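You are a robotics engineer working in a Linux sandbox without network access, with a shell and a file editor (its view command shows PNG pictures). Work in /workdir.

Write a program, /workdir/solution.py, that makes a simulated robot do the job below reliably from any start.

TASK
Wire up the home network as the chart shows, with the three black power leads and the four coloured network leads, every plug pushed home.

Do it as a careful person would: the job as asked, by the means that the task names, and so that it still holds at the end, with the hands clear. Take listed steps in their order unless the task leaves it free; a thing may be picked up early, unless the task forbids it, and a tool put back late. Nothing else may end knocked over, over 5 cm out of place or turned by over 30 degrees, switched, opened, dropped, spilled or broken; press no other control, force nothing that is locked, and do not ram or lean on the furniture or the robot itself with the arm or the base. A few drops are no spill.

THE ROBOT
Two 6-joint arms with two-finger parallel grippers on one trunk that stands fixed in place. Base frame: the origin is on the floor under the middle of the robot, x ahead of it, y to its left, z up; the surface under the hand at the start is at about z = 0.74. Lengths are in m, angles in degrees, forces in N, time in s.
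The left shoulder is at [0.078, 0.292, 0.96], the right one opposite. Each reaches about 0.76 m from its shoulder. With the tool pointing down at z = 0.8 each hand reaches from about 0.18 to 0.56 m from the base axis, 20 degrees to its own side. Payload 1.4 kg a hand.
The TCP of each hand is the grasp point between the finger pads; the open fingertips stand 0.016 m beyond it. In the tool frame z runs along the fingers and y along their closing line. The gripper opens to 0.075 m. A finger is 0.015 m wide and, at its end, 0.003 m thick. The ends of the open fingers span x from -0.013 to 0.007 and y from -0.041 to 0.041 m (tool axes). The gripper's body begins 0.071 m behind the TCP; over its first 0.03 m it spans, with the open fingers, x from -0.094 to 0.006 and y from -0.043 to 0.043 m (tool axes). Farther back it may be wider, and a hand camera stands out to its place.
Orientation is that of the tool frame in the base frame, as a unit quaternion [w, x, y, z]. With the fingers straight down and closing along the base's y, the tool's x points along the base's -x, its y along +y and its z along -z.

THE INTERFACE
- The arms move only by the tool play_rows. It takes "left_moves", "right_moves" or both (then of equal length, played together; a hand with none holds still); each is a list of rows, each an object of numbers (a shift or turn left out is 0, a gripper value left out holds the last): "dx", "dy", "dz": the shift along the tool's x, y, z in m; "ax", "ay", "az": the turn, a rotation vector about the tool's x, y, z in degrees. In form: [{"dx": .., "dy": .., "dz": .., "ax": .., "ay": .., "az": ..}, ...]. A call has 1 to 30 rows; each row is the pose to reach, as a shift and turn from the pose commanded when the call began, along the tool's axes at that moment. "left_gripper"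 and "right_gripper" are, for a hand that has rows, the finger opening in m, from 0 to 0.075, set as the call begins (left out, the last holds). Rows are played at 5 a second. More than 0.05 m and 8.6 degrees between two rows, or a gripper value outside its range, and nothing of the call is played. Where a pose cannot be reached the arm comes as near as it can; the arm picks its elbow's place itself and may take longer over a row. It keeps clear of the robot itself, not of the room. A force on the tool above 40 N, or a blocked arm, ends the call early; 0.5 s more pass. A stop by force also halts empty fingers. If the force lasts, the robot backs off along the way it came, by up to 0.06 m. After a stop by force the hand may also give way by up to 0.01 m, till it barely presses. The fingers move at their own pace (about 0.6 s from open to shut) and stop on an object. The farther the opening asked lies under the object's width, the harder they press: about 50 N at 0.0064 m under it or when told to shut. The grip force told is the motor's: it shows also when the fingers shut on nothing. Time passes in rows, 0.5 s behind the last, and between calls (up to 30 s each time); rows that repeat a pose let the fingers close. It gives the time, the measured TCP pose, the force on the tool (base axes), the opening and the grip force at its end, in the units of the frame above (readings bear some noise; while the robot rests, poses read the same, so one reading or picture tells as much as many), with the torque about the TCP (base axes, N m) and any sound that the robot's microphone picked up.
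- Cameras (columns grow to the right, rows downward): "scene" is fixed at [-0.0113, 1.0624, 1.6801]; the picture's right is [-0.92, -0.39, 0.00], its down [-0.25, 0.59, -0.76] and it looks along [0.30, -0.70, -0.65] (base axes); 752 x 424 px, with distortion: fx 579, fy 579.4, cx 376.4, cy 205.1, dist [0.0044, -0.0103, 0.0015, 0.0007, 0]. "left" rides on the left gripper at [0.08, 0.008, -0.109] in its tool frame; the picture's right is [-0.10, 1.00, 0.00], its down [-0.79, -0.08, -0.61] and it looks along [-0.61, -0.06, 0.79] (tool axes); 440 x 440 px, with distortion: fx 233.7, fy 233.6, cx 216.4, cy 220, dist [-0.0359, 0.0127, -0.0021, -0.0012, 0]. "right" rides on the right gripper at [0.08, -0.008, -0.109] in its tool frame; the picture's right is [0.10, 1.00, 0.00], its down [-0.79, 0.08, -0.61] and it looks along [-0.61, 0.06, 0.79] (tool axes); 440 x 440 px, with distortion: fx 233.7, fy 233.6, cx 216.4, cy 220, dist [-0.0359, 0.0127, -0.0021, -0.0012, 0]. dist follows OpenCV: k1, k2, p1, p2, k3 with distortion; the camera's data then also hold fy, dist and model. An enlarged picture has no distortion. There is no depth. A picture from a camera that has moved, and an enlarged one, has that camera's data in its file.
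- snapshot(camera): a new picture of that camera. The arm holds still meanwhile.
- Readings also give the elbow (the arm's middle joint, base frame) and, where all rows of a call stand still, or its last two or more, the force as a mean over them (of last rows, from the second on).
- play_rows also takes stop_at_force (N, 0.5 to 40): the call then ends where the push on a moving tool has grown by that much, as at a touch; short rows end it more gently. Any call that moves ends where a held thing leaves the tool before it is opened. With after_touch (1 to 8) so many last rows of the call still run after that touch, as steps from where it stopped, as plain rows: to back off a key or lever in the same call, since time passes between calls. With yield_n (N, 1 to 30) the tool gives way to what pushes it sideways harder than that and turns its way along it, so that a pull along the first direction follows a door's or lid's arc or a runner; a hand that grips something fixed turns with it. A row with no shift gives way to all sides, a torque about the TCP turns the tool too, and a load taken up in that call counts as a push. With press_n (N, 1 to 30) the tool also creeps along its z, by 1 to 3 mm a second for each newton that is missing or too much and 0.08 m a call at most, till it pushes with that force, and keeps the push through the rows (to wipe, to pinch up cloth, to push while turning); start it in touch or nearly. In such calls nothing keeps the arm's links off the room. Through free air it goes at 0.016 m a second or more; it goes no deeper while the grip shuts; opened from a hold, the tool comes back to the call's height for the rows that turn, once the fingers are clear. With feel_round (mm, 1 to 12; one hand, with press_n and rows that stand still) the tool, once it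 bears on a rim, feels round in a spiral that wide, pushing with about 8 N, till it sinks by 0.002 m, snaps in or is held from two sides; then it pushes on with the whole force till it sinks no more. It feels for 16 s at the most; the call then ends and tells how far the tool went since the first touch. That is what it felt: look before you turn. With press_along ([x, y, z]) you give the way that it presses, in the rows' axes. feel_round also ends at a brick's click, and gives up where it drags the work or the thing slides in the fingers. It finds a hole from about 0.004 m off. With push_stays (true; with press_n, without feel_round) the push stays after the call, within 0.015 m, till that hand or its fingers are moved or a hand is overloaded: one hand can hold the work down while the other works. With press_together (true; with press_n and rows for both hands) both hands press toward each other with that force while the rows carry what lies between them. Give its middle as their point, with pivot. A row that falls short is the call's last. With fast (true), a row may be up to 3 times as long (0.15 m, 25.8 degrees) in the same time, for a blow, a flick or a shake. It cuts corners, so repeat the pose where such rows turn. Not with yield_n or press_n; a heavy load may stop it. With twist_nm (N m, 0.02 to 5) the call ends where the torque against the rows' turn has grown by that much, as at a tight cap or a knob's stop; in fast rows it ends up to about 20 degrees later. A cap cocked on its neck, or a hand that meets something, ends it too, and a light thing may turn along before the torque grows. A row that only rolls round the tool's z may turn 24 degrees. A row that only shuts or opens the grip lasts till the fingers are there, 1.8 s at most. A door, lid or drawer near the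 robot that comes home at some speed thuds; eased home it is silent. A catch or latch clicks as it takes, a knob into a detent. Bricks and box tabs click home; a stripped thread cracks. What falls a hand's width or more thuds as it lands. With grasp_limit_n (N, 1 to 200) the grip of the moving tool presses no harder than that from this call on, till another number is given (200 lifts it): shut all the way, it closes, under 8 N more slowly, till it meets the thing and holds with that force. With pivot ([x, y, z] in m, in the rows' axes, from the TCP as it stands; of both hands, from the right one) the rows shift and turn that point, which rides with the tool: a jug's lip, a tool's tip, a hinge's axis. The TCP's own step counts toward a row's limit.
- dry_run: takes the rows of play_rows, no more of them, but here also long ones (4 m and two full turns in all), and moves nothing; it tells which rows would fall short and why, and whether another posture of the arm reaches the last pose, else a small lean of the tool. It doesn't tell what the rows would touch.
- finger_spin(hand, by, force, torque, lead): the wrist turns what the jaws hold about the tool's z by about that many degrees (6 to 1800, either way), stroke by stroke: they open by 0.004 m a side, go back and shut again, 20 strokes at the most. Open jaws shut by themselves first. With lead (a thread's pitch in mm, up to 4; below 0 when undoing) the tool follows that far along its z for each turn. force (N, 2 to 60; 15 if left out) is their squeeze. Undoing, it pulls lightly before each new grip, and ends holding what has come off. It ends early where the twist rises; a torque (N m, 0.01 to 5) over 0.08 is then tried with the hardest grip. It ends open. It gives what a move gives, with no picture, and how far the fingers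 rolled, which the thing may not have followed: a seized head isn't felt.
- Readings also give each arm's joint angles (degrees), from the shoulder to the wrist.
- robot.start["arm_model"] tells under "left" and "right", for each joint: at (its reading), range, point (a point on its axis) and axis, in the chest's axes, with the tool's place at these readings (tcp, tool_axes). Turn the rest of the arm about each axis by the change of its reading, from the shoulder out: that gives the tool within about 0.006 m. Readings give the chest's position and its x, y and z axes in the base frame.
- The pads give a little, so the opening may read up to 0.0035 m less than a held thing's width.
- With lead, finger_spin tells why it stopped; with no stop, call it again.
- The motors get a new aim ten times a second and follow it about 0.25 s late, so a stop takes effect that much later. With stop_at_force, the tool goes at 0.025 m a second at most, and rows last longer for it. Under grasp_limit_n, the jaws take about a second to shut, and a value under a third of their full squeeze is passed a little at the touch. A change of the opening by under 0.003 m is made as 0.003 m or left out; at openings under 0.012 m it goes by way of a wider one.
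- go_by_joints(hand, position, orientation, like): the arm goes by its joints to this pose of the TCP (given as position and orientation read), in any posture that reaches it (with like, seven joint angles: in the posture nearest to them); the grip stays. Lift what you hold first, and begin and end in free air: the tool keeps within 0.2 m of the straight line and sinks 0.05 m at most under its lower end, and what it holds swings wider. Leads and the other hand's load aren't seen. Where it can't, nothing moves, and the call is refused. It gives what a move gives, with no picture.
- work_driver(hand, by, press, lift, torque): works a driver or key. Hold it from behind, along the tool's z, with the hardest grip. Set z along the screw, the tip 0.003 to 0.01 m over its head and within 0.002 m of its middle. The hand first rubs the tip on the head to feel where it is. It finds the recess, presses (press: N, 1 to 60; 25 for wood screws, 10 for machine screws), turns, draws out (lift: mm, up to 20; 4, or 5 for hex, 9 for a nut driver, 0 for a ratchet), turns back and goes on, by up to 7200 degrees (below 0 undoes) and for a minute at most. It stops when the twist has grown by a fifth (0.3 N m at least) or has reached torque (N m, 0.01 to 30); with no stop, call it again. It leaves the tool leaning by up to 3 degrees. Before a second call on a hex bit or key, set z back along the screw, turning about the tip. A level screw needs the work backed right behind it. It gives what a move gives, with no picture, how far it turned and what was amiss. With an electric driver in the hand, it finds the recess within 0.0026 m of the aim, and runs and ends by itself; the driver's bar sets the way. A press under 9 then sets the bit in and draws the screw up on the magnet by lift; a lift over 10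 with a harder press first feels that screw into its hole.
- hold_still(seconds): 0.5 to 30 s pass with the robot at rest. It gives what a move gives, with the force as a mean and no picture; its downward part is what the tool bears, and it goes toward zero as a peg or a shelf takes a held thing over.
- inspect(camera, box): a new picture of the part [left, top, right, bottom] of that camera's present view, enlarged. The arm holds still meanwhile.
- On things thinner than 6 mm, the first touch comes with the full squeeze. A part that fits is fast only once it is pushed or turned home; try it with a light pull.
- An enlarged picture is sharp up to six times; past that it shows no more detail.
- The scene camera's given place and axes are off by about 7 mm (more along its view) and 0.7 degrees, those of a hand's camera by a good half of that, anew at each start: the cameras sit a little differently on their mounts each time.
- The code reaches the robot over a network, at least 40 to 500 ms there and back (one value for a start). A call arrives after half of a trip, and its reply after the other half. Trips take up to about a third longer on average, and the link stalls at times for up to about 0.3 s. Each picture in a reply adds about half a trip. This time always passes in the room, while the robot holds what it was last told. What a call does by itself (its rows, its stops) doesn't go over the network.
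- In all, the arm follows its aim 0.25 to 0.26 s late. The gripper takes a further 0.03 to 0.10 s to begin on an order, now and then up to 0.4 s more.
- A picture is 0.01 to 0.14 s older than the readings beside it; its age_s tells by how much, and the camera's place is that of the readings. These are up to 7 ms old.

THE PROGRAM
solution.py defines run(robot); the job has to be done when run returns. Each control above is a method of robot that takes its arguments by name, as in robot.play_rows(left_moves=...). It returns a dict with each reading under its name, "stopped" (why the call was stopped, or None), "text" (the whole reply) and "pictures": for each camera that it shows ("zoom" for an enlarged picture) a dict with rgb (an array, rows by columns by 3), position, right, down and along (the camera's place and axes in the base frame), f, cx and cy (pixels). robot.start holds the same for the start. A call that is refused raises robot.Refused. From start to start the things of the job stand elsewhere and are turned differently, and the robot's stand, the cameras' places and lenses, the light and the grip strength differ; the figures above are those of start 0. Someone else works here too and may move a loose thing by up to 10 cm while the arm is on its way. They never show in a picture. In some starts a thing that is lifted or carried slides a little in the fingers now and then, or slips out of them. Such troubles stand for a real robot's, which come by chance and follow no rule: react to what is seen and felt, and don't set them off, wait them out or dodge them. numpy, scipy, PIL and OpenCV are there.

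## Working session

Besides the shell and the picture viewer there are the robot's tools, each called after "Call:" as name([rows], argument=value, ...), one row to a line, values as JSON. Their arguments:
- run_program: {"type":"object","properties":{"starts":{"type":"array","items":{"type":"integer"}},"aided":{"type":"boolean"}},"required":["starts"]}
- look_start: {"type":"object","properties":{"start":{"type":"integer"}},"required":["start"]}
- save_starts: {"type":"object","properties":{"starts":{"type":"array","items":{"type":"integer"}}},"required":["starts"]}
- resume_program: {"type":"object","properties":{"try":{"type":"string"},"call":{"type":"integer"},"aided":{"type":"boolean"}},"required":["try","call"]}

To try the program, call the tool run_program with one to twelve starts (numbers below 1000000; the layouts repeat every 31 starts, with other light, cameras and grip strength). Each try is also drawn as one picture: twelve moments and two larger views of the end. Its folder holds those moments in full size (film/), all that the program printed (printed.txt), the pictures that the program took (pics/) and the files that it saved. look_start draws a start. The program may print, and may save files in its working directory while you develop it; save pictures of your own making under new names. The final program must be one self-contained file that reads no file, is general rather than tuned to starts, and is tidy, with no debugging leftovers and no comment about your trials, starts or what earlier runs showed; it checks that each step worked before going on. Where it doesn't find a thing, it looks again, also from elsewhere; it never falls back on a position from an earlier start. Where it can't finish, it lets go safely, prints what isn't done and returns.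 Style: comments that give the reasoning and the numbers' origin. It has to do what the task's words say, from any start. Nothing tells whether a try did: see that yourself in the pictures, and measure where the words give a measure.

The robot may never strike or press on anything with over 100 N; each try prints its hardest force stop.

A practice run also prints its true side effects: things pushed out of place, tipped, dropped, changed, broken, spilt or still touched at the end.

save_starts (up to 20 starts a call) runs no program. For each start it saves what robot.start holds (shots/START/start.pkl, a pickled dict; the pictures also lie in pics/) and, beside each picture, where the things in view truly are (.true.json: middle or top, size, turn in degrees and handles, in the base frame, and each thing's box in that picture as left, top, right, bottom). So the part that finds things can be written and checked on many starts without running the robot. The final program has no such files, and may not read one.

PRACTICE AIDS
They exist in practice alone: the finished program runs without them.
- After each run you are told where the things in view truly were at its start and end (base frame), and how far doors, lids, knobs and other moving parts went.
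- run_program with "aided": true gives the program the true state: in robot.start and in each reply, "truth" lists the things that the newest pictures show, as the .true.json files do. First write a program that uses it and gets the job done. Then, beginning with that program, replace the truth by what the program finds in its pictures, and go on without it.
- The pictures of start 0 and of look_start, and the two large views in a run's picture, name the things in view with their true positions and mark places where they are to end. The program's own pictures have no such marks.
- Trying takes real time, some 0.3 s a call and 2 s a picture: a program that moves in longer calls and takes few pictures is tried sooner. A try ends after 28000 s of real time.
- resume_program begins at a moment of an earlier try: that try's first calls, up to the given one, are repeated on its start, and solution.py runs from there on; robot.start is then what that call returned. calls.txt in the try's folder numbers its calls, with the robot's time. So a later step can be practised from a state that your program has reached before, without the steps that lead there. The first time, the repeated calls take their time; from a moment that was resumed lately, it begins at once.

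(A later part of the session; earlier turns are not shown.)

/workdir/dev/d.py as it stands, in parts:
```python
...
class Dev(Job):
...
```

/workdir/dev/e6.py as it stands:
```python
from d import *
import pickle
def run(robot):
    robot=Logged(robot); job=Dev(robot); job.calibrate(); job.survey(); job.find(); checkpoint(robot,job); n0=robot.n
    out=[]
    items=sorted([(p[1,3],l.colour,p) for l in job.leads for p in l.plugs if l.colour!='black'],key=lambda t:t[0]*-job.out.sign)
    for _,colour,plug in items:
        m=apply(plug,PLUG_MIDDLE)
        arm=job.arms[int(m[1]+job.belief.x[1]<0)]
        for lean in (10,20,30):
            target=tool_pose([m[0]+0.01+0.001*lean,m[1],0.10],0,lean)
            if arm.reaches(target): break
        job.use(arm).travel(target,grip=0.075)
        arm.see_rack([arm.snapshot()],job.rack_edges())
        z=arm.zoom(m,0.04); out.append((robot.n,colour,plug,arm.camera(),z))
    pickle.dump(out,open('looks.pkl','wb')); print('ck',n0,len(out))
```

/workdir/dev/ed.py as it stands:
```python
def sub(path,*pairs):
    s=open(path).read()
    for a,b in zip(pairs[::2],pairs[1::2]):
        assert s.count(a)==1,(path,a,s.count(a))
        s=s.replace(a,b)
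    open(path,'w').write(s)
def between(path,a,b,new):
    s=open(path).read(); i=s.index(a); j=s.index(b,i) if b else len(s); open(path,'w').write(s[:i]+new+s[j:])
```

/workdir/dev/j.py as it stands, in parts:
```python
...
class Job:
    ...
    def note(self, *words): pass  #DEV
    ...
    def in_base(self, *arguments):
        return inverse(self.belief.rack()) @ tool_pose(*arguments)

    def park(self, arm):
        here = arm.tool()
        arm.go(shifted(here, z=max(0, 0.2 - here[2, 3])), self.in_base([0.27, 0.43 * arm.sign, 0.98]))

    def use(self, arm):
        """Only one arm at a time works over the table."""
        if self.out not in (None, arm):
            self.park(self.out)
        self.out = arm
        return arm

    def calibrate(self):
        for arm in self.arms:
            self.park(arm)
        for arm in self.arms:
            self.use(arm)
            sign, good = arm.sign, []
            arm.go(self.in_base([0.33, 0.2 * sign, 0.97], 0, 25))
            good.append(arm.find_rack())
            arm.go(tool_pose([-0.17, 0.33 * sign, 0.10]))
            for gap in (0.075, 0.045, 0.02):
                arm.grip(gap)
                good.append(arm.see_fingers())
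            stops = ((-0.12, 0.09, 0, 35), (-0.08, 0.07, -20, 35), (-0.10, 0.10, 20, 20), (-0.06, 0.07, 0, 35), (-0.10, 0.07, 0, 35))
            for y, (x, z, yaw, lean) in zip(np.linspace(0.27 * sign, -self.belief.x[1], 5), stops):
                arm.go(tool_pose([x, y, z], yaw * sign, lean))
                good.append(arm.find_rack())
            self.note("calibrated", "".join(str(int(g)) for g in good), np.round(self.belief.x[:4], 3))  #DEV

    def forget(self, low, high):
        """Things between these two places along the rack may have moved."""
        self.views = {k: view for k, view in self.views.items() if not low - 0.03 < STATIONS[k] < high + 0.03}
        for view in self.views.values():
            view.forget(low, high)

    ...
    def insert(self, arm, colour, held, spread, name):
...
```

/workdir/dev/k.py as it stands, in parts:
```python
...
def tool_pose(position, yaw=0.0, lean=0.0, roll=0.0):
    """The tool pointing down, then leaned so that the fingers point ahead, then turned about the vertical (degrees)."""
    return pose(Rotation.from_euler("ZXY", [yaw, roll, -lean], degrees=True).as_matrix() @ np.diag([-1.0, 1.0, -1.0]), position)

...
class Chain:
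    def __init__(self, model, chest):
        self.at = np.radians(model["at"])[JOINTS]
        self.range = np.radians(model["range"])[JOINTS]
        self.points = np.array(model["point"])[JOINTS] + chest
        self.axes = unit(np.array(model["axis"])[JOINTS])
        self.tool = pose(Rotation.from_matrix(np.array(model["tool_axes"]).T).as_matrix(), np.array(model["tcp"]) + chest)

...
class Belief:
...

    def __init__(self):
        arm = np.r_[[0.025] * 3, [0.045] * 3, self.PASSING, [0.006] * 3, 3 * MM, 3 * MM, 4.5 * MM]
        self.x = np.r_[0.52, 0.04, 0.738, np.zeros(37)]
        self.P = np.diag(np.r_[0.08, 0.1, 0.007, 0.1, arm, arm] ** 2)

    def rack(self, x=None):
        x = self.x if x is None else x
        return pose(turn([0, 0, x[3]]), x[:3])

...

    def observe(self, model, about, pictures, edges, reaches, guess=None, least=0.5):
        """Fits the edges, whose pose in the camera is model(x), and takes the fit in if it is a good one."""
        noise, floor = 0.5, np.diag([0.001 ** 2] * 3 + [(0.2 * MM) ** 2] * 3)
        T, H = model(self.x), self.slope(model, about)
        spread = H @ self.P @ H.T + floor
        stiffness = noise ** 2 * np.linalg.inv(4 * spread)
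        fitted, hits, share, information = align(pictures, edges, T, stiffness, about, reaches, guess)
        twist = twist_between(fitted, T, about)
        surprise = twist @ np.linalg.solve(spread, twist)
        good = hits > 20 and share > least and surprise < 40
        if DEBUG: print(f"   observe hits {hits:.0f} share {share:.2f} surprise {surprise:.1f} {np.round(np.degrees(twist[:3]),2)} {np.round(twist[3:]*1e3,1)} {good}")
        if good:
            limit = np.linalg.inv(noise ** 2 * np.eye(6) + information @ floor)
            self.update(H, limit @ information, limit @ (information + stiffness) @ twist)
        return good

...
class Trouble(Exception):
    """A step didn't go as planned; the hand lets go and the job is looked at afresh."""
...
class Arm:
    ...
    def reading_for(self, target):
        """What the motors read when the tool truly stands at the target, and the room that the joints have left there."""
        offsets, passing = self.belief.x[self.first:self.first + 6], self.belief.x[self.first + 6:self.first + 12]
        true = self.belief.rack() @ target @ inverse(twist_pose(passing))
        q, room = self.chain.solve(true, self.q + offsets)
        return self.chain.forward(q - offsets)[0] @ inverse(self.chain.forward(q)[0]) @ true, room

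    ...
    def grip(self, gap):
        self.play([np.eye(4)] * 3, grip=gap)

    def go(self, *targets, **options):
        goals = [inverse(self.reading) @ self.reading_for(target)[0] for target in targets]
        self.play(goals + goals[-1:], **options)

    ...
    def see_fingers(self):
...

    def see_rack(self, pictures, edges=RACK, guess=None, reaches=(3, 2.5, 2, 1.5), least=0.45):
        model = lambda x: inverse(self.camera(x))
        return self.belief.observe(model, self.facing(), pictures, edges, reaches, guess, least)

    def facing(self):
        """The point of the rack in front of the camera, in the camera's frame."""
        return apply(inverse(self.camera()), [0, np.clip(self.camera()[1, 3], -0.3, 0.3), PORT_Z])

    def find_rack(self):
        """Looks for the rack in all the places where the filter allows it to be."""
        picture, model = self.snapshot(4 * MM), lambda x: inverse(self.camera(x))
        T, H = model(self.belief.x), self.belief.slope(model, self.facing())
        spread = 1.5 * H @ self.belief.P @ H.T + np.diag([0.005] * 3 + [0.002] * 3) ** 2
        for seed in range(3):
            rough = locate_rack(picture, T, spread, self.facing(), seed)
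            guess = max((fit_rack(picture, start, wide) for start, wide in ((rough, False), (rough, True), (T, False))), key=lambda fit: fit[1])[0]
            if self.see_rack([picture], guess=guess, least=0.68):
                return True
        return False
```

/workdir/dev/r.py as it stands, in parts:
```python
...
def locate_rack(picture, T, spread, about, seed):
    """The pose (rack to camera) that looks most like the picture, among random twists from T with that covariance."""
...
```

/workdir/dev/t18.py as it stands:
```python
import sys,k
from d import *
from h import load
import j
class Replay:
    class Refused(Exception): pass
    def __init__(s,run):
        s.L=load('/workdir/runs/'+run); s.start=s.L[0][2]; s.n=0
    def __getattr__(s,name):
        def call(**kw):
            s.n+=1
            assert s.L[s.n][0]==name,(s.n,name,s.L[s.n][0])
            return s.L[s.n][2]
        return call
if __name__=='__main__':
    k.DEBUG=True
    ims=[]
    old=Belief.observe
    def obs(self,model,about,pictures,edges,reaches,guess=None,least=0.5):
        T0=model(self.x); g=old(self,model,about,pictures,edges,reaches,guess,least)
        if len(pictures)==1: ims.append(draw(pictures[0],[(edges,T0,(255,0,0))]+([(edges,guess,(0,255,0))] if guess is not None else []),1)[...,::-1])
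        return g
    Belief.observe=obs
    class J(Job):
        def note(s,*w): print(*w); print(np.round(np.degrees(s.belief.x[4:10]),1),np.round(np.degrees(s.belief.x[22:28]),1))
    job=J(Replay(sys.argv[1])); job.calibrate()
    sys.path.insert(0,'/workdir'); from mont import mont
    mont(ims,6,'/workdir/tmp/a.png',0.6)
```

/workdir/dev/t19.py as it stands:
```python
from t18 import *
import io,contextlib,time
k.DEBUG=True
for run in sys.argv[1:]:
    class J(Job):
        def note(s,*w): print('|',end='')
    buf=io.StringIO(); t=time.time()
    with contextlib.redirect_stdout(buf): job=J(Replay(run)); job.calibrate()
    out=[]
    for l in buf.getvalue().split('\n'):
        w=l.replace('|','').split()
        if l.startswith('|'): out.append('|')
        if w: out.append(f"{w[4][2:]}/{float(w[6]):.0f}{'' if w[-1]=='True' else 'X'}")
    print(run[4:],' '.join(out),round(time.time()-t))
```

```bash
cd /workdir/dev; python - <<'E'
from ed import *
sub('k.py','def observe(self, model, about, pictures, edges, reaches, guess=None, least=0.5):','def observe(self, model, about, pictures, edges, reaches, guess, least, rough=1.0):',
'np.diag([0.001 ** 2] * 3 + [(0.2 * MM) ** 2] * 3)\n        T, H','rough ** 2 * np.diag([0.001 ** 2] * 3 + [(0.2 * MM) ** 2] * 3)\n        T, H',
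'def see_rack(self, pictures, edges=RACK, guess=None, reaches=(3, 2.5, 2, 1.5), least=0.45):','def see_rack(self, pictures, edges=RACK, guess=None, rough=1.0):',
'pictures, edges, reaches, guess, least)\n\n    def facing','pictures, edges, (3, 2.5, 2, 1.5), guess, 0.5, rough)\n\n    def facing',
'def find_rack(self):','def find_rack(self, rough=1.0):','guess=guess, least=0.68)','guess=guess, rough=rough)')
between('j.py','    def calibrate','    def forget','''    def calibrate(self, arm):
        """Learns where the rack stands and how this arm and its camera err: from afar, from its own fingers, then along the rack."""
        sign = arm.sign
        for x, y, z, lean in ((0.33, 0.18, 0.91, 48), (0.33, 0.1, 0.93, 45), (0.33, 0.26, 0.97, 25)):
            self.use(arm).go(self.in_base([x, y * sign, z], 0, lean), grip=0.075)
            if arm.find_rack(rough=25):
                break
        else:
            return False
        arm.go(tool_pose([-0.17, 0.33 * sign, 0.11]))
        fingers = 0
        for gap in (0.075, 0.045, 0.02):
            arm.grip(gap)
            fingers += arm.see_fingers()
        stops = ((-0.13, 0.11, 0, 40), (-0.09, 0.08, -20, 35), (-0.10, 0.10, 20, 20), (-0.07, 0.07, 0, 35), (-0.10, 0.07, 0, 35))
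        views = 0
        for y, (x, z, yaw, lean) in zip(np.linspace(0.25 * sign, -self.belief.x[1], 5), stops):
            arm.go(tool_pose([x, y, z + 0.03 * (views == 0)], yaw * sign, lean))
            views += arm.find_rack()
        self.note("calibrated", fingers, views, np.round(self.belief.x[:4], 3))  #DEV
        return fingers >= 2 and views >= 4

    def begin(self):
        for _ in range(3):
            for arm in self.arms:
                self.park(arm)
            self.out = None
            if all(self.calibrate(arm) for arm in self.arms):
                return
            self.belief.reset()
        raise Trouble("the rack wasn't found")

''')
sub('k.py','''    def __init__(self):
        arm = np.r_''','''    def __init__(self):
        self.reset()

    def reset(self):
        arm = np.r_''')
sub('d.py','job=Dev(robot); job.calibrate()','job=Dev(robot); job.begin()')
sub('e6.py','job.calibrate();','job.begin();')
sub('t18.py','job.calibrate()','job.begin()','def obs(self,model,about,pictures,edges,reaches,guess=None,least=0.5):','def obs(self,model,about,pictures,edges,reaches,guess,least,rough=1):','reaches,guess,least)\n        if len','reaches,guess,least,rough)\n        if len')
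sub('t19.py','job.calibrate()','job.begin()')
E
python - <<'E'
import sys; sys.path.insert(0,'/workdir/dev')
from t18 import *
job=Job(Replay('018_start2'))
for a in job.arms:
    print([round(a.reading_for(job.in_base([x,y*a.sign,z],0,l))[1],2) for x,y,z,l in ((0.33, 0.18, 0.91, 48), (0.33, 0.1, 0.93, 45), (0.33, 0.26, 0.97, 25))])
E
```

```text
[np.float64(0.49), np.float64(0.8), np.float64(0.68)]
[np.float64(0.49), np.float64(0.8), np.float64(0.68)]
```

Call:
run_program(starts=[2,9,15,16,17,18,19,20,21,22])

```text
start 2: the program crashed; ended at 9 s after 4 calls; force stops 0; side effects: none; picture: runs/019_start2/film.png
truly, at the start (base frame, m): network lead middle [0.353, 0.34, 0.744]; network plug middle [0.43, 0.414, 0.746], turned -61.0 degrees; network plug middle [0.458, 0.368, 0.746], turned -61.0 degrees; power lead middle [0.361, 0.259, 0.743]; power plug middle [0.468, 0.269, 0.746], turned -96.0 degrees; power plug middle [0.457, 0.217, 0.746], turned -101.0 degrees; power lead middle [0.362, 0.107, 0.747]; power plug middle [0.466, 0.127, 0.746], turned -98.0 degrees; power plug middle [0.459, 0.073, 0.746], turned -98.0 degrees; network lead middle [0.285, 0.073, 0.743]; network plug middle [0.377, 0.13, 0.746], turned -72.0 degrees; network plug middle [0.393, 0.078, 0.746], turned -72.0 degrees; power lead middle [0.367, -0.11, 0.743]; power plug middle [0.435, -0.028, 0.746], turned -54.0 degrees; power plug middle [0.467, -0.072, 0.746], turned -54.0 degrees; network lead middle [0.281, -0.226, 0.743]
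truly, at the end (base frame, m): network lead middle [0.353, 0.34, 0.744]; network plug middle [0.43, 0.414, 0.746], turned -61.0 degrees; network plug middle [0.458, 0.368, 0.746], turned -61.0 degrees; power lead middle [0.361, 0.259, 0.743]; power plug middle [0.468, 0.269, 0.746], turned -96.0 degrees; power plug middle [0.457, 0.217, 0.746], turned -101.0 degrees; power lead middle [0.362, 0.107, 0.747]; power plug middle [0.466, 0.127, 0.746], turned -98.0 degrees; power plug middle [0.459, 0.073, 0.746], turned -98.0 degrees; network lead middle [0.285, 0.073, 0.743]; network plug middle [0.377, 0.13, 0.746], turned -72.0 degrees; network plug middle [0.393, 0.078, 0.746], turned -72.0 degrees; power lead middle [0.367, -0.11, 0.743]; power plug middle [0.435, -0.028, 0.746], turned -54.0 degrees; power plug middle [0.467, -0.072, 0.746], turned -54.0 degrees; network lead middle [0.281, -0.226, 0.743]
Traceback (most recent call last):
  File "/workdir/dev/e6.py", line 4, in run
    robot=Logged(robot); job=Dev(robot); job.begin(); job.survey(); job.find(); checkpoint(robot,job); n0=robot.n
                                         ~~~~~~~~~^^
  File "/workdir/dev/j.py", line 64, in begin
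    if all(self.calibrate(arm) for arm in self.arms):
       ~~~^^^^^^^^^^^^^^^^^^^^^^^^^^^^^^^^^^^^^^^^^^
  File "/workdir/dev/j.py", line 64, in <genexpr>
    if all(self.calibrate(arm) for arm in self.arms):
           ~~~~~~~~~~~~~~^^^^^
  File "/workdir/dev/j.py", line 42, in calibrate
    if arm.find_rack(rough=25):
       ~~~~~~~~~~~~~^^^^^^^^^^
  File "/workdir/dev/k.py", line 251, in find_rack
    if self.see_rack([picture], guess=guess, rough=rough):
       ~~~~~~~~~~~~~^^^^^^^^^^^^^^^^^^^^^^^^^^^^^^^^^^^^^
  File "/workdir/dev/k.py", line 237, in see_rack
    return self.belief.observe(model, self.facing(), pictures, edges, (3, 2.5, 2, 1.5), guess, 0.5, rough)
           ~~~~~~~~~~~~~~~~~~~^^^^^^^^^^^^^^^^^^^^^^^^^^^^^^^^^^^^^^^^^^^^^^^^^^^^^^^^^^^^^^^^^^^^^^^^^^^^
  File "/workdir/dev/k.py", line 80, in observe
    noise, floor = 0.5, rough ** 2 * np.diag([0.001 ** 2] * 3 + [(0.2 * MM) ** 2] * 3)
                        ~~~~~~~~~~~^~~~~~~~~~~~~~~~~~~~~~~~~~~~~~~~~~~~~~~~~~~~~~~~~~~
ValueError: operands could not be broadcast together with shapes (4,4) (6,6)

start 9: the program crashed; ended at 7 s after 4 calls; force stops 0; side effects: none; picture: runs/019_start9/film.png
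truly, at the start (base frame, m): network lead middle [0.361, 0.282, 0.743]; network plug middle [0.452, 0.336, 0.746], turned -72.0 degrees; network plug middle [0.468, 0.289, 0.746], turned -73.0 degrees; power lead middle [0.404, 0.19, 0.743]; power plug middle [0.509, 0.207, 0.746], turned -91.0 degrees; power plug middle [0.505, 0.153, 0.746], turned -98.0 degrees; power lead middle [0.41, 0.05, 0.743]; power plug middle [0.501, 0.107, 0.746], turned -71.0 degrees; power plug middle [0.517, 0.055, 0.746], turned -74.0 degrees; network lead middle [0.354, -0.031, 0.744]; network plug middle [0.458, -0.033, 0.746], turned 96.0 degrees; network plug middle [0.441, -0.075, 0.748], turned 55.0 degrees; power lead middle [0.403, -0.176, 0.743]; power plug middle [0.5, -0.132, 0.746], turned -80.0 degrees; power plug middle [0.509, -0.186, 0.746], turned -80.0 degrees; network lead middle [0.298, -0.215, 0.747]
truly, at the end (base frame, m): network lead middle [0.361, 0.282, 0.743]; network plug middle [0.452, 0.336, 0.746], turned -72.0 degrees; network plug middle [0.468, 0.289, 0.746], turned -73.0 degrees; power lead middle [0.404, 0.19, 0.743]; power plug middle [0.509, 0.207, 0.746], turned -91.0 degrees; power plug middle [0.505, 0.153, 0.746], turned -98.0 degrees; power lead middle [0.41, 0.05, 0.743]; power plug middle [0.501, 0.107, 0.746], turned -71.0 degrees; power plug middle [0.517, 0.055, 0.746], turned -74.0 degrees; network lead middle [0.354, -0.031, 0.744]; network plug middle [0.458, -0.033, 0.746], turned 96.0 degrees; network plug middle [0.441, -0.075, 0.748], turned 55.0 degrees; power lead middle [0.403, -0.176, 0.743]; power plug middle [0.5, -0.132, 0.746], turned -80.0 degrees; power plug middle [0.509, -0.186, 0.746], turned -80.0 degrees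; network lead middle [0.298, -0.215, 0.747]
Traceback (most recent call last):
  File "/workdir/dev/e6.py", line 4, in run
    robot=Logged(robot); job=Dev(robot); job.begin(); job.survey(); job.find(); checkpoint(robot,job); n0=robot.n
                                         ~~~~~~~~~^^
  File "/workdir/dev/j.py", line 64, in begin
    if all(self.calibrate(arm) for arm in self.arms):
       ~~~^^^^^^^^^^^^^^^^^^^^^^^^^^^^^^^^^^^^^^^^^^
  File "/workdir/dev/j.py", line 64, in <genexpr>
    if all(self.calibrate(arm) for arm in self.arms):
           ~~~~~~~~~~~~~~^^^^^
  File "/workdir/dev/j.py", line 42, in calibrate
    if arm.find_rack(rough=25):
       ~~~~~~~~~~~~~^^^^^^^^^^
  File "/workdir/dev/k.py", line 251, in find_rack
    if self.see_rack([picture], guess=guess, rough=rough):
       ~~~~~~~~~~~~~^^^^^^^^^^^^^^^^^^^^^^^^^^^^^^^^^^^^^
  File "/workdir/dev/k.py", line 237, in see_rack
    return self.belief.observe(model, self.facing(), pictures, edges, (3, 2.5, 2, 1.5), guess, 0.5, rough)
           ~~~~~~~~~~~~~~~~~~~^^^^^^^^^^^^^^^^^^^^^^^^^^^^^^^^^^^^^^^^^^^^^^^^^^^^^^^^^^^^^^^^^^^^^^^^^^^^
  File "/workdir/dev/k.py", line 80, in observe
    noise, floor = 0.5, rough ** 2 * np.diag([0.001 ** 2] * 3 + [(0.2 * MM) ** 2] * 3)
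                        ~~~~~~~~~~~^~~~~~~~~~~~~~~~~~~~~~~~~~~~~~~~~~~~~~~~~~~~~~~~~~~
ValueError: operands could not be broadcast together with shapes (4,4) (6,6)

start 15: the program crashed; ended at 8 s after 4 calls; force stops 0; side effects: none; picture: runs/019_start15/film.png
truly, at the start (base frame, m): network lead middle [0.299, 0.419, 0.743]; network plug middle [0.405, 0.435, 0.746], turned -96.0 degrees; network plug middle [0.399, 0.381, 0.746], turned -96.0 degrees; power lead middle [0.358, 0.334, 0.743]; power plug middle [0.462, 0.309, 0.746], turned -118.0 degrees; power plug middle [0.437, 0.261, 0.746], turned -118.0 degrees; power lead middle [0.349, 0.221, 0.743]; power plug middle [0.456, 0.223, 0.746], turned -103.0 degrees; power plug middle [0.444, 0.171, 0.746], turned -103.0 degrees; network lead middle [0.327, 0.135, 0.743]; network plug middle [0.431, 0.108, 0.746], turned -119.0 degrees; network plug middle [0.405, 0.061, 0.746], turned -119.0 degrees; power lead middle [0.289, -0.007, 0.743]; power plug middle [0.396, 0.008, 0.746], turned -92.0 degrees; power plug middle [0.388, -0.043, 0.746], turned -95.0 degrees; network lead middle [0.302, -0.076, 0.744]
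truly, at the end (base frame, m): network lead middle [0.299, 0.419, 0.743]; network plug middle [0.405, 0.435, 0.746], turned -96.0 degrees; network plug middle [0.399, 0.381, 0.746], turned -96.0 degrees; power lead middle [0.358, 0.334, 0.743]; power plug middle [0.462, 0.309, 0.746], turned -118.0 degrees; power plug middle [0.437, 0.261, 0.746], turned -118.0 degrees; power lead middle [0.349, 0.221, 0.743]; power plug middle [0.456, 0.223, 0.746], turned -103.0 degrees; power plug middle [0.444, 0.171, 0.746], turned -103.0 degrees; network lead middle [0.327, 0.135, 0.743]; network plug middle [0.431, 0.108, 0.746], turned -119.0 degrees; network plug middle [0.405, 0.061, 0.746], turned -119.0 degrees; power lead middle [0.289, -0.007, 0.743]; power plug middle [0.396, 0.008, 0.746], turned -92.0 degrees; power plug middle [0.388, -0.043, 0.746], turned -95.0 degrees; network lead middle [0.302, -0.076, 0.744]
Traceback (most recent call last):
  File "/workdir/dev/e6.py", line 4, in run
    robot=Logged(robot); job=Dev(robot); job.begin(); job.survey(); job.find(); checkpoint(robot,job); n0=robot.n
                                         ~~~~~~~~~^^
  File "/workdir/dev/j.py", line 64, in begin
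    if all(self.calibrate(arm) for arm in self.arms):
       ~~~^^^^^^^^^^^^^^^^^^^^^^^^^^^^^^^^^^^^^^^^^^
  File "/workdir/dev/j.py", line 64, in <genexpr>
    if all(self.calibrate(arm) for arm in self.arms):
           ~~~~~~~~~~~~~~^^^^^
  File "/workdir/dev/j.py", line 42, in calibrate
    if arm.find_rack(rough=25):
       ~~~~~~~~~~~~~^^^^^^^^^^
  File "/workdir/dev/k.py", line 251, in find_rack
    if self.see_rack([picture], guess=guess, rough=rough):
       ~~~~~~~~~~~~~^^^^^^^^^^^^^^^^^^^^^^^^^^^^^^^^^^^^^
  File "/workdir/dev/k.py", line 237, in see_rack
    return self.belief.observe(model, self.facing(), pictures, edges, (3, 2.5, 2, 1.5), guess, 0.5, rough)
           ~~~~~~~~~~~~~~~~~~~^^^^^^^^^^^^^^^^^^^^^^^^^^^^^^^^^^^^^^^^^^^^^^^^^^^^^^^^^^^^^^^^^^^^^^^^^^^^
  File "/workdir/dev/k.py", line 80, in observe
    noise, floor = 0.5, rough ** 2 * np.diag([0.001 ** 2] * 3 + [(0.2 * MM) ** 2] * 3)
                        ~~~~~~~~~~~^~~~~~~~~~~~~~~~~~~~~~~~~~~~~~~~~~~~~~~~~~~~~~~~~~~
ValueError: operands could not be broadcast together with shapes (4,4) (6,6)

start 16: the program crashed; ended at 8 s after 4 calls; force stops 0; side effects: none; picture: runs/019_start16/film.png
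truly, at the start (base frame, m): network lead middle [0.347, 0.302, 0.743]; network plug middle [0.439, 0.357, 0.746], turned -74.0 degrees; network plug middle [0.454, 0.305, 0.746], turned -73.0 degrees; power lead middle [0.323, 0.217, 0.743]; power plug middle [0.424, 0.253, 0.746], turned -85.0 degrees; power plug middle [0.429, 0.199, 0.746], turned -85.0 degrees; power lead middle [0.364, 0.12, 0.743]; power plug middle [0.467, 0.147, 0.746], turned -90.0 degrees; power plug middle [0.467, 0.093, 0.746], turned -90.0 degrees; network lead middle [0.354, 0.011, 0.743]; network plug middle [0.458, 0.041, 0.746], turned -88.0 degrees; network plug middle [0.459, -0.013, 0.746], turned -88.0 degrees; power lead middle [0.347, -0.14, 0.743]; power plug middle [0.424, -0.065, 0.746], turned -60.0 degrees; power plug middle [0.45, -0.112, 0.746], turned -60.0 degrees; network lead middle [0.268, -0.148, 0.744]
truly, at the end (base frame, m): network lead middle [0.347, 0.302, 0.743]; network plug middle [0.439, 0.357, 0.746], turned -74.0 degrees; network plug middle [0.454, 0.305, 0.746], turned -73.0 degrees; power lead middle [0.323, 0.217, 0.743]; power plug middle [0.424, 0.253, 0.746], turned -85.0 degrees; power plug middle [0.429, 0.199, 0.746], turned -85.0 degrees; power lead middle [0.364, 0.12, 0.743]; power plug middle [0.467, 0.147, 0.746], turned -90.0 degrees; power plug middle [0.467, 0.093, 0.746], turned -90.0 degrees; network lead middle [0.354, 0.011, 0.743]; network plug middle [0.458, 0.041, 0.746], turned -88.0 degrees; network plug middle [0.459, -0.013, 0.746], turned -88.0 degrees; power lead middle [0.347, -0.14, 0.743]; power plug middle [0.424, -0.065, 0.746], turned -60.0 degrees; power plug middle [0.45, -0.112, 0.746], turned -60.0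 degrees; network lead middle [0.268, -0.148, 0.744]
Traceback (most recent call last):
  File "/workdir/dev/e6.py", line 4, in run
    robot=Logged(robot); job=Dev(robot); job.begin(); job.survey(); job.find(); checkpoint(robot,job); n0=robot.n
                                         ~~~~~~~~~^^
  File "/workdir/dev/j.py", line 64, in begin
    if all(self.calibrate(arm) for arm in self.arms):
       ~~~^^^^^^^^^^^^^^^^^^^^^^^^^^^^^^^^^^^^^^^^^^
  File "/workdir/dev/j.py", line 64, in <genexpr>
    if all(self.calibrate(arm) for arm in self.arms):
           ~~~~~~~~~~~~~~^^^^^
  File "/workdir/dev/j.py", line 42, in calibrate
    if arm.find_rack(rough=25):
       ~~~~~~~~~~~~~^^^^^^^^^^
  File "/workdir/dev/k.py", line 251, in find_rack
    if self.see_rack([picture], guess=guess, rough=rough):
       ~~~~~~~~~~~~~^^^^^^^^^^^^^^^^^^^^^^^^^^^^^^^^^^^^^
  File "/workdir/dev/k.py", line 237, in see_rack
    return self.belief.observe(model, self.facing(), pictures, edges, (3, 2.5, 2, 1.5), guess, 0.5, rough)
           ~~~~~~~~~~~~~~~~~~~^^^^^^^^^^^^^^^^^^^^^^^^^^^^^^^^^^^^^^^^^^^^^^^^^^^^^^^^^^^^^^^^^^^^^^^^^^^^
  File "/workdir/dev/k.py", line 80, in observe
    noise, floor = 0.5, rough ** 2 * np.diag([0.001 ** 2] * 3 + [(0.2 * MM) ** 2] * 3)
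                        ~~~~~~~~~~~^~~~~~~~~~~~~~~~~~~~~~~~~~~~~~~~~~~~~~~~~~~~~~~~~~~
ValueError: operands could not be broadcast together with shapes (4,4) (6,6)

start 17: the program crashed; ended at 7 s after 4 calls; force stops 0; side effects: none; picture: runs/019_start17/film.png
truly, at the start (base frame, m): network lead middle [0.374, 0.257, 0.743]; network plug middle [0.45, 0.333, 0.746], turned -60.0 degrees; network plug middle [0.478, 0.287, 0.746], turned -60.0 degrees; power lead middle [0.404, 0.18, 0.743]; power plug middle [0.503, 0.219, 0.746], turned -83.0 degrees; power plug middle [0.51, 0.165, 0.746], turned -83.0 degrees; power lead middle [0.412, 0.092, 0.743]; power plug middle [0.519, 0.1, 0.746], turned -100.0 degrees; power plug middle [0.509, 0.047, 0.746], turned -100.0 degrees; network lead middle [0.371, -0.06, 0.743]; network plug middle [0.459, 0.003, 0.746], turned -69.0 degrees; network plug middle [0.478, -0.047, 0.746], turned -69.0 degrees; power lead middle [0.405, -0.13, 0.744]; power plug middle [0.5, -0.098, 0.746], turned -78.0 degrees; power plug middle [0.512, -0.15, 0.746], turned -78.0 degrees; network lead middle [0.305, -0.159, 0.743]
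truly, at the end (base frame, m): network lead middle [0.374, 0.257, 0.743]; network plug middle [0.45, 0.333, 0.746], turned -60.0 degrees; network plug middle [0.478, 0.287, 0.746], turned -60.0 degrees; power lead middle [0.404, 0.18, 0.743]; power plug middle [0.503, 0.219, 0.746], turned -83.0 degrees; power plug middle [0.51, 0.165, 0.746], turned -83.0 degrees; power lead middle [0.412, 0.092, 0.743]; power plug middle [0.519, 0.1, 0.746], turned -100.0 degrees; power plug middle [0.509, 0.047, 0.746], turned -100.0 degrees; network lead middle [0.371, -0.06, 0.743]; network plug middle [0.459, 0.003, 0.746], turned -69.0 degrees; network plug middle [0.478, -0.047, 0.746], turned -69.0 degrees; power lead middle [0.405, -0.13, 0.744]; power plug middle [0.5, -0.098, 0.746], turned -78.0 degrees; power plug middle [0.512, -0.15, 0.746], turned -78.0 degrees; network lead middle [0.305, -0.159, 0.743]
Traceback (most recent call last):
  File "/workdir/dev/e6.py", line 4, in run
    robot=Logged(robot); job=Dev(robot); job.begin(); job.survey(); job.find(); checkpoint(robot,job); n0=robot.n
                                         ~~~~~~~~~^^
  File "/workdir/dev/j.py", line 64, in begin
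    if all(self.calibrate(arm) for arm in self.arms):
       ~~~^^^^^^^^^^^^^^^^^^^^^^^^^^^^^^^^^^^^^^^^^^
  File "/workdir/dev/j.py", line 64, in <genexpr>
    if all(self.calibrate(arm) for arm in self.arms):
           ~~~~~~~~~~~~~~^^^^^
  File "/workdir/dev/j.py", line 42, in calibrate
    if arm.find_rack(rough=25):
       ~~~~~~~~~~~~~^^^^^^^^^^
  File "/workdir/dev/k.py", line 251, in find_rack
    if self.see_rack([picture], guess=guess, rough=rough):
       ~~~~~~~~~~~~~^^^^^^^^^^^^^^^^^^^^^^^^^^^^^^^^^^^^^
  File "/workdir/dev/k.py", line 237, in see_rack
    return self.belief.observe(model, self.facing(), pictures, edges, (3, 2.5, 2, 1.5), guess, 0.5, rough)
           ~~~~~~~~~~~~~~~~~~~^^^^^^^^^^^^^^^^^^^^^^^^^^^^^^^^^^^^^^^^^^^^^^^^^^^^^^^^^^^^^^^^^^^^^^^^^^^^
  File "/workdir/dev/k.py", line 80, in observe
    noise, floor = 0.5, rough ** 2 * np.diag([0.001 ** 2] * 3 + [(0.2 * MM) ** 2] * 3)
                        ~~~~~~~~~~~^~~~~~~~~~~~~~~~~~~~~~~~~~~~~~~~~~~~~~~~~~~~~~~~~~~
ValueError: operands could not be broadcast together with shapes (4,4) (6,6)

start 18: the program crashed; ended at 9 s after 4 calls; force stops 0; side effects: none; picture: runs/019_start18/film.png
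truly, at the start (base frame, m): network lead middle [0.321, 0.236, 0.743]; network plug middle [0.422, 0.273, 0.746], turned -85.0 degrees; network plug middle [0.428, 0.219, 0.746], turned -85.0 degrees; power lead middle [0.319, 0.142, 0.743]; power plug middle [0.425, 0.158, 0.746], turned -96.0 degrees; power plug middle [0.419, 0.105, 0.746], turned -96.0 degrees; power lead middle [0.354, 0.016, 0.743]; power plug middle [0.458, 0.044, 0.746], turned -90.0 degrees; power plug middle [0.458, -0.011, 0.746], turned -90.0 degrees; network lead middle [0.295, 0.001, 0.745]; network plug middle [0.399, 0.033, 0.746], turned -87.0 degrees; network plug middle [0.4, -0.021, 0.746], turned -87.0 degrees; power lead middle [0.266, -0.127, 0.743]; power plug middle [0.353, -0.066, 0.746], turned -70.0 degrees; power plug middle [0.372, -0.117, 0.746], turned -70.0 degrees; network lead middle [0.273, -0.302, 0.743]
truly, at the end (base frame, m): network lead middle [0.321, 0.236, 0.743]; network plug middle [0.422, 0.273, 0.746], turned -85.0 degrees; network plug middle [0.428, 0.219, 0.746], turned -85.0 degrees; power lead middle [0.319, 0.142, 0.743]; power plug middle [0.425, 0.158, 0.746], turned -96.0 degrees; power plug middle [0.419, 0.105, 0.746], turned -96.0 degrees; power lead middle [0.354, 0.016, 0.743]; power plug middle [0.458, 0.044, 0.746], turned -90.0 degrees; power plug middle [0.458, -0.011, 0.746], turned -90.0 degrees; network lead middle [0.295, 0.001, 0.745]; network plug middle [0.399, 0.033, 0.746], turned -87.0 degrees; network plug middle [0.4, -0.021, 0.746], turned -87.0 degrees; power lead middle [0.266, -0.127, 0.743]; power plug middle [0.353, -0.066, 0.746], turned -70.0 degrees; power plug middle [0.372, -0.117, 0.746], turned -70.0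 degrees; network lead middle [0.273, -0.302, 0.743]
Traceback (most recent call last):
  File "/workdir/dev/e6.py", line 4, in run
    robot=Logged(robot); job=Dev(robot); job.begin(); job.survey(); job.find(); checkpoint(robot,job); n0=robot.n
                                         ~~~~~~~~~^^
  File "/workdir/dev/j.py", line 64, in begin
    if all(self.calibrate(arm) for arm in self.arms):
       ~~~^^^^^^^^^^^^^^^^^^^^^^^^^^^^^^^^^^^^^^^^^^
  File "/workdir/dev/j.py", line 64, in <genexpr>
    if all(self.calibrate(arm) for arm in self.arms):
           ~~~~~~~~~~~~~~^^^^^
  File "/workdir/dev/j.py", line 42, in calibrate
    if arm.find_rack(rough=25):
       ~~~~~~~~~~~~~^^^^^^^^^^
  File "/workdir/dev/k.py", line 251, in find_rack
    if self.see_rack([picture], guess=guess, rough=rough):
       ~~~~~~~~~~~~~^^^^^^^^^^^^^^^^^^^^^^^^^^^^^^^^^^^^^
  File "/workdir/dev/k.py", line 237, in see_rack
    return self.belief.observe(model, self.facing(), pictures, edges, (3, 2.5, 2, 1.5), guess, 0.5, rough)
           ~~~~~~~~~~~~~~~~~~~^^^^^^^^^^^^^^^^^^^^^^^^^^^^^^^^^^^^^^^^^^^^^^^^^^^^^^^^^^^^^^^^^^^^^^^^^^^^
  File "/workdir/dev/k.py", line 80, in observe
    noise, floor = 0.5, rough ** 2 * np.diag([0.001 ** 2] * 3 + [(0.2 * MM) ** 2] * 3)
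                        ~~~~~~~~~~~^~~~~~~~~~~~~~~~~~~~~~~~~~~~~~~~~~~~~~~~~~~~~~~~~~~
ValueError: operands could not be broadcast together with shapes (4,4) (6,6)

start 19: the program crashed; ended at 9 s after 4 calls; force stops 0; side effects: none; picture: runs/019_start19/film.png
truly, at the start (base frame, m): network lead middle [0.383, 0.409, 0.743]; network plug middle [0.49, 0.401, 0.746], turned -109.0 degrees; network plug middle [0.473, 0.35, 0.746], turned -109.0 degrees; power lead middle [0.394, 0.212, 0.743]; power plug middle [0.48, 0.275, 0.746], turned -68.0 degrees; power plug middle [0.5, 0.225, 0.746], turned -68.0 degrees; power lead middle [0.4, 0.137, 0.743]; power plug middle [0.497, 0.181, 0.746], turned -78.0 degrees; power plug middle [0.507, 0.127, 0.746], turned -84.0 degrees; network lead middle [0.383, 0.027, 0.743]; network plug middle [0.479, 0.075, 0.746], turned -78.0 degrees; network plug middle [0.491, 0.022, 0.746], turned -80.0 degrees; power lead middle [0.339, -0.078, 0.743]; power plug middle [0.426, -0.017, 0.746], turned -70.0 degrees; power plug middle [0.445, -0.068, 0.746], turned -70.0 degrees; network lead middle [0.378, -0.218, 0.743]
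truly, at the end (base frame, m): network lead middle [0.383, 0.409, 0.743]; network plug middle [0.49, 0.401, 0.746], turned -109.0 degrees; network plug middle [0.473, 0.35, 0.746], turned -109.0 degrees; power lead middle [0.394, 0.212, 0.743]; power plug middle [0.48, 0.275, 0.746], turned -68.0 degrees; power plug middle [0.5, 0.225, 0.746], turned -68.0 degrees; power lead middle [0.4, 0.137, 0.743]; power plug middle [0.497, 0.181, 0.746], turned -78.0 degrees; power plug middle [0.507, 0.127, 0.746], turned -84.0 degrees; network lead middle [0.383, 0.027, 0.743]; network plug middle [0.479, 0.075, 0.746], turned -78.0 degrees; network plug middle [0.491, 0.022, 0.746], turned -80.0 degrees; power lead middle [0.339, -0.078, 0.743]; power plug middle [0.426, -0.017, 0.746], turned -70.0 degrees; power plug middle [0.445, -0.068, 0.746], turned -70.0 degrees; network lead middle [0.378, -0.218, 0.743]
Traceback (most recent call last):
  File "/workdir/dev/e6.py", line 4, in run
    robot=Logged(robot); job=Dev(robot); job.begin(); job.survey(); job.find(); checkpoint(robot,job); n0=robot.n
                                         ~~~~~~~~~^^
  File "/workdir/dev/j.py", line 64, in begin
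    if all(self.calibrate(arm) for arm in self.arms):
       ~~~^^^^^^^^^^^^^^^^^^^^^^^^^^^^^^^^^^^^^^^^^^
  File "/workdir/dev/j.py", line 64, in <genexpr>
    if all(self.calibrate(arm) for arm in self.arms):
           ~~~~~~~~~~~~~~^^^^^
  File "/workdir/dev/j.py", line 42, in calibrate
    if arm.find_rack(rough=25):
       ~~~~~~~~~~~~~^^^^^^^^^^
  File "/workdir/dev/k.py", line 251, in find_rack
    if self.see_rack([picture], guess=guess, rough=rough):
       ~~~~~~~~~~~~~^^^^^^^^^^^^^^^^^^^^^^^^^^^^^^^^^^^^^
  File "/workdir/dev/k.py", line 237, in see_rack
    return self.belief.observe(model, self.facing(), pictures, edges, (3, 2.5, 2, 1.5), guess, 0.5, rough)
           ~~~~~~~~~~~~~~~~~~~^^^^^^^^^^^^^^^^^^^^^^^^^^^^^^^^^^^^^^^^^^^^^^^^^^^^^^^^^^^^^^^^^^^^^^^^^^^^
  File "/workdir/dev/k.py", line 80, in observe
    noise, floor = 0.5, rough ** 2 * np.diag([0.001 ** 2] * 3 + [(0.2 * MM) ** 2] * 3)
                        ~~~~~~~~~~~^~~~~~~~~~~~~~~~~~~~~~~~~~~~~~~~~~~~~~~~~~~~~~~~~~~
ValueError: operands could not be broadcast together with shapes (4,4) (6,6)

start 20: the program crashed; ended at 8 s after 4 calls; force stops 0; side effects: none; picture: runs/019_start20/film.png
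truly, at the start (base frame, m): network lead middle [0.335, 0.274, 0.745]; network plug middle [0.413, 0.349, 0.746], turned -60.0 degrees; network plug middle [0.439, 0.3, 0.746], turned -61.0 degrees; power lead middle [0.406, 0.25, 0.743]; power plug middle [0.512, 0.26, 0.746], turned -99.0 degrees; power plug middle [0.503, 0.207, 0.746], turned -99.0 degrees; power lead middle [0.409, 0.111, 0.743]; power plug middle [0.51, 0.147, 0.746], turned -85.0 degrees; power plug middle [0.515, 0.093, 0.746], turned -85.0 degrees; network lead middle [0.381, 0.009, 0.743]; network plug middle [0.481, 0.047, 0.746], turned -83.0 degrees; network plug middle [0.488, -0.006, 0.746], turned -83.0 degrees; power lead middle [0.368, -0.092, 0.743]; power plug middle [0.458, -0.046, 0.746], turned -82.0 degrees; power plug middle [0.481, -0.1, 0.746], turned -83.0 degrees; network lead middle [0.347, -0.121, 0.745]
truly, at the end (base frame, m): network lead middle [0.335, 0.274, 0.745]; network plug middle [0.413, 0.349, 0.746], turned -60.0 degrees; network plug middle [0.439, 0.3, 0.746], turned -61.0 degrees; power lead middle [0.406, 0.25, 0.743]; power plug middle [0.512, 0.26, 0.746], turned -99.0 degrees; power plug middle [0.503, 0.207, 0.746], turned -99.0 degrees; power lead middle [0.409, 0.111, 0.743]; power plug middle [0.51, 0.147, 0.746], turned -85.0 degrees; power plug middle [0.515, 0.093, 0.746], turned -85.0 degrees; network lead middle [0.381, 0.009, 0.743]; network plug middle [0.481, 0.047, 0.746], turned -83.0 degrees; network plug middle [0.488, -0.006, 0.746], turned -83.0 degrees; power lead middle [0.368, -0.092, 0.743]; power plug middle [0.458, -0.046, 0.746], turned -82.0 degrees; power plug middle [0.481, -0.1, 0.746], turned -83.0 degrees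; network lead middle [0.347, -0.121, 0.745]
Traceback (most recent call last):
  File "/workdir/dev/e6.py", line 4, in run
    robot=Logged(robot); job=Dev(robot); job.begin(); job.survey(); job.find(); checkpoint(robot,job); n0=robot.n
                                         ~~~~~~~~~^^
  File "/workdir/dev/j.py", line 64, in begin
    if all(self.calibrate(arm) for arm in self.arms):
       ~~~^^^^^^^^^^^^^^^^^^^^^^^^^^^^^^^^^^^^^^^^^^
  File "/workdir/dev/j.py", line 64, in <genexpr>
    if all(self.calibrate(arm) for arm in self.arms):
           ~~~~~~~~~~~~~~^^^^^
  File "/workdir/dev/j.py", line 42, in calibrate
    if arm.find_rack(rough=25):
       ~~~~~~~~~~~~~^^^^^^^^^^
  File "/workdir/dev/k.py", line 251, in find_rack
    if self.see_rack([picture], guess=guess, rough=rough):
       ~~~~~~~~~~~~~^^^^^^^^^^^^^^^^^^^^^^^^^^^^^^^^^^^^^
  File "/workdir/dev/k.py", line 237, in see_rack
    return self.belief.observe(model, self.facing(), pictures, edges, (3, 2.5, 2, 1.5), guess, 0.5, rough)
           ~~~~~~~~~~~~~~~~~~~^^^^^^^^^^^^^^^^^^^^^^^^^^^^^^^^^^^^^^^^^^^^^^^^^^^^^^^^^^^^^^^^^^^^^^^^^^^^
  File "/workdir/dev/k.py", line 80, in observe
    noise, floor = 0.5, rough ** 2 * np.diag([0.001 ** 2] * 3 + [(0.2 * MM) ** 2] * 3)
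                        ~~~~~~~~~~~^~~~~~~~~~~~~~~~~~~~~~~~~~~~~~~~~~~~~~~~~~~~~~~~~~~
ValueError: operands could not be broadcast together with shapes (4,4) (6,6)

start 21: the program crashed; ended at 7 s after 4 calls; force stops 0; side effects: none; picture: runs/019_start21/film.png
truly, at the start (base frame, m): network lead middle [0.319, 0.407, 0.743]; network plug middle [0.399, 0.479, 0.746], turned -63.0 degrees; network plug middle [0.424, 0.431, 0.746], turned -63.0 degrees; power lead middle [0.338, 0.284, 0.743]; power plug middle [0.421, 0.352, 0.746], turned -65.0 degrees; power plug middle [0.444, 0.303, 0.746], turned -65.0 degrees; power lead middle [0.368, 0.202, 0.748]; power plug middle [0.468, 0.24, 0.746], turned -89.0 degrees; power plug middle [0.469, 0.185, 0.746], turned -89.0 degrees; network lead middle [0.285, 0.169, 0.743]; network plug middle [0.393, 0.177, 0.746], turned -100.0 degrees; network plug middle [0.383, 0.124, 0.746], turned -100.0 degrees; power lead middle [0.319, 0.008, 0.743]; power plug middle [0.406, 0.07, 0.746], turned -68.0 degrees; power plug middle [0.425, 0.02, 0.746], turned -68.0 degrees; network lead middle [0.252, -0.089, 0.743]
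truly, at the end (base frame, m): network lead middle [0.319, 0.407, 0.743]; power lead middle [0.338, 0.284, 0.743]; power plug middle [0.421, 0.352, 0.746], turned -65.0 degrees; power plug middle [0.444, 0.303, 0.746], turned -65.0 degrees; power lead middle [0.368, 0.202, 0.748]; power plug middle [0.468, 0.24, 0.746], turned -89.0 degrees; power plug middle [0.469, 0.185, 0.746], turned -89.0 degrees; network lead middle [0.285, 0.169, 0.743]; network plug middle [0.393, 0.177, 0.746], turned -100.0 degrees; network plug middle [0.383, 0.124, 0.746], turned -100.0 degrees; power lead middle [0.319, 0.008, 0.743]; power plug middle [0.406, 0.07, 0.746], turned -68.0 degrees; power plug middle [0.425, 0.02, 0.746], turned -68.0 degrees; network lead middle [0.252, -0.089, 0.743]; network plug middle [0.353, -0.052, 0.746], turned -84.0 degrees; network plug middle [0.359, -0.106, 0.746], turned -84.0 degrees
Traceback (most recent call last):
  File "/workdir/dev/e6.py", line 4, in run
    robot=Logged(robot); job=Dev(robot); job.begin(); job.survey(); job.find(); checkpoint(robot,job); n0=robot.n
                                         ~~~~~~~~~^^
  File "/workdir/dev/j.py", line 64, in begin
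    if all(self.calibrate(arm) for arm in self.arms):
       ~~~^^^^^^^^^^^^^^^^^^^^^^^^^^^^^^^^^^^^^^^^^^
  File "/workdir/dev/j.py", line 64, in <genexpr>
    if all(self.calibrate(arm) for arm in self.arms):
           ~~~~~~~~~~~~~~^^^^^
  File "/workdir/dev/j.py", line 42, in calibrate
    if arm.find_rack(rough=25):
       ~~~~~~~~~~~~~^^^^^^^^^^
  File "/workdir/dev/k.py", line 251, in find_rack
    if self.see_rack([picture], guess=guess, rough=rough):
       ~~~~~~~~~~~~~^^^^^^^^^^^^^^^^^^^^^^^^^^^^^^^^^^^^^
  File "/workdir/dev/k.py", line 237, in see_rack
    return self.belief.observe(model, self.facing(), pictures, edges, (3, 2.5, 2, 1.5), guess, 0.5, rough)
           ~~~~~~~~~~~~~~~~~~~^^^^^^^^^^^^^^^^^^^^^^^^^^^^^^^^^^^^^^^^^^^^^^^^^^^^^^^^^^^^^^^^^^^^^^^^^^^^
  File "/workdir/dev/k.py", line 80, in observe
    noise, floor = 0.5, rough ** 2 * np.diag([0.001 ** 2] * 3 + [(0.2 * MM) ** 2] * 3)
                        ~~~~~~~~~~~^~~~~~~~~~~~~~~~~~~~~~~~~~~~~~~~~~~~~~~~~~~~~~~~~~~
ValueError: operands could not be broadcast together with shapes (4,4) (6,6)

start 22: the program crashed; ended at 8 s after 4 calls; force stops 0; side effects: none; picture: runs/019_start22/film.png
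truly, at the start (base frame, m): network lead middle [0.353, 0.377, 0.743]; network plug middle [0.45, 0.423, 0.746], turned -79.0 degrees; network plug middle [0.46, 0.37, 0.746], turned -79.0 degrees; power lead middle [0.332, 0.222, 0.744]; power plug middle [0.405, 0.293, 0.746], turned -63.0 degrees; power plug middle [0.439, 0.251, 0.746], turned -64.0 degrees; power lead middle [0.342, 0.186, 0.744]; power plug middle [0.446, 0.213, 0.746], turned -88.0 degrees; power plug middle [0.445, 0.158, 0.746], turned -92.0 degrees; network lead middle [0.345, 0.109, 0.743]; network plug middle [0.453, 0.109, 0.746], turned -105.0 degrees; network plug middle [0.44, 0.056, 0.746], turned -105.0 degrees; power lead middle [0.331, -0.056, 0.743]; power plug middle [0.415, 0.009, 0.746], turned -67.0 degrees; power plug middle [0.436, -0.041, 0.746], turned -67.0 degrees; network lead middle [0.272, -0.08, 0.745]
truly, at the end (base frame, m): network lead middle [0.353, 0.377, 0.743]; network plug middle [0.45, 0.423, 0.746], turned -79.0 degrees; network plug middle [0.46, 0.37, 0.746], turned -79.0 degrees; power lead middle [0.332, 0.222, 0.744]; power plug middle [0.405, 0.293, 0.746], turned -63.0 degrees; power plug middle [0.439, 0.251, 0.746], turned -64.0 degrees; power lead middle [0.342, 0.186, 0.744]; power plug middle [0.446, 0.213, 0.746], turned -88.0 degrees; power plug middle [0.445, 0.158, 0.746], turned -92.0 degrees; network lead middle [0.345, 0.109, 0.743]; network plug middle [0.453, 0.109, 0.746], turned -105.0 degrees; network plug middle [0.44, 0.056, 0.746], turned -105.0 degrees; power lead middle [0.331, -0.056, 0.743]; power plug middle [0.415, 0.009, 0.746], turned -67.0 degrees; power plug middle [0.436, -0.041, 0.746], turned -67.0 degrees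; network lead middle [0.272, -0.08, 0.745]
Traceback (most recent call last):
  File "/workdir/dev/e6.py", line 4, in run
    robot=Logged(robot); job=Dev(robot); job.begin(); job.survey(); job.find(); checkpoint(robot,job); n0=robot.n
                                         ~~~~~~~~~^^
  File "/workdir/dev/j.py", line 64, in begin
    if all(self.calibrate(arm) for arm in self.arms):
       ~~~^^^^^^^^^^^^^^^^^^^^^^^^^^^^^^^^^^^^^^^^^^
  File "/workdir/dev/j.py", line 64, in <genexpr>
    if all(self.calibrate(arm) for arm in self.arms):
           ~~~~~~~~~~~~~~^^^^^
  File "/workdir/dev/j.py", line 42, in calibrate
    if arm.find_rack(rough=25):
       ~~~~~~~~~~~~~^^^^^^^^^^
  File "/workdir/dev/k.py", line 251, in find_rack
    if self.see_rack([picture], guess=guess, rough=rough):
       ~~~~~~~~~~~~~^^^^^^^^^^^^^^^^^^^^^^^^^^^^^^^^^^^^^
  File "/workdir/dev/k.py", line 237, in see_rack
    return self.belief.observe(model, self.facing(), pictures, edges, (3, 2.5, 2, 1.5), guess, 0.5, rough)
           ~~~~~~~~~~~~~~~~~~~^^^^^^^^^^^^^^^^^^^^^^^^^^^^^^^^^^^^^^^^^^^^^^^^^^^^^^^^^^^^^^^^^^^^^^^^^^^^
  File "/workdir/dev/k.py", line 80, in observe
    noise, floor = 0.5, rough ** 2 * np.diag([0.001 ** 2] * 3 + [(0.2 * MM) ** 2] * 3)
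                        ~~~~~~~~~~~^~~~~~~~~~~~~~~~~~~~~~~~~~~~~~~~~~~~~~~~~~~~~~~~~~~
ValueError: operands could not be broadcast together with shapes (4,4) (6,6)
```

```bash
cd /workdir/dev; rm -rf ../runs/019_*; python - <<'E'
from ed import *
sub('k.py','rough = locate_rack(picture, T, spread, self.facing(), seed)','found = locate_rack(picture, T, spread, self.facing(), seed)','((rough, False), (rough, True), (T, False))','((found, False), (found, True), (T, False))')
E
python t19.py 018_start7 & python t19.py 018_start2; wait
```

```text
start2 58/6 77/12 81/10 81/6 70/8 73/3 80/8 88/3 70/6 | 75/8 90/6 84/5 88/5 96/6 86/3 94/8 96/5 94/17 | 20
start7 82/1 91/7 80/10 91/4 90/0 83/8 91/3 94/3 91/4 | 66/3 92/6 78/7 93/11 90/3 79/4 86/2 96/2 89/13 | 20
```

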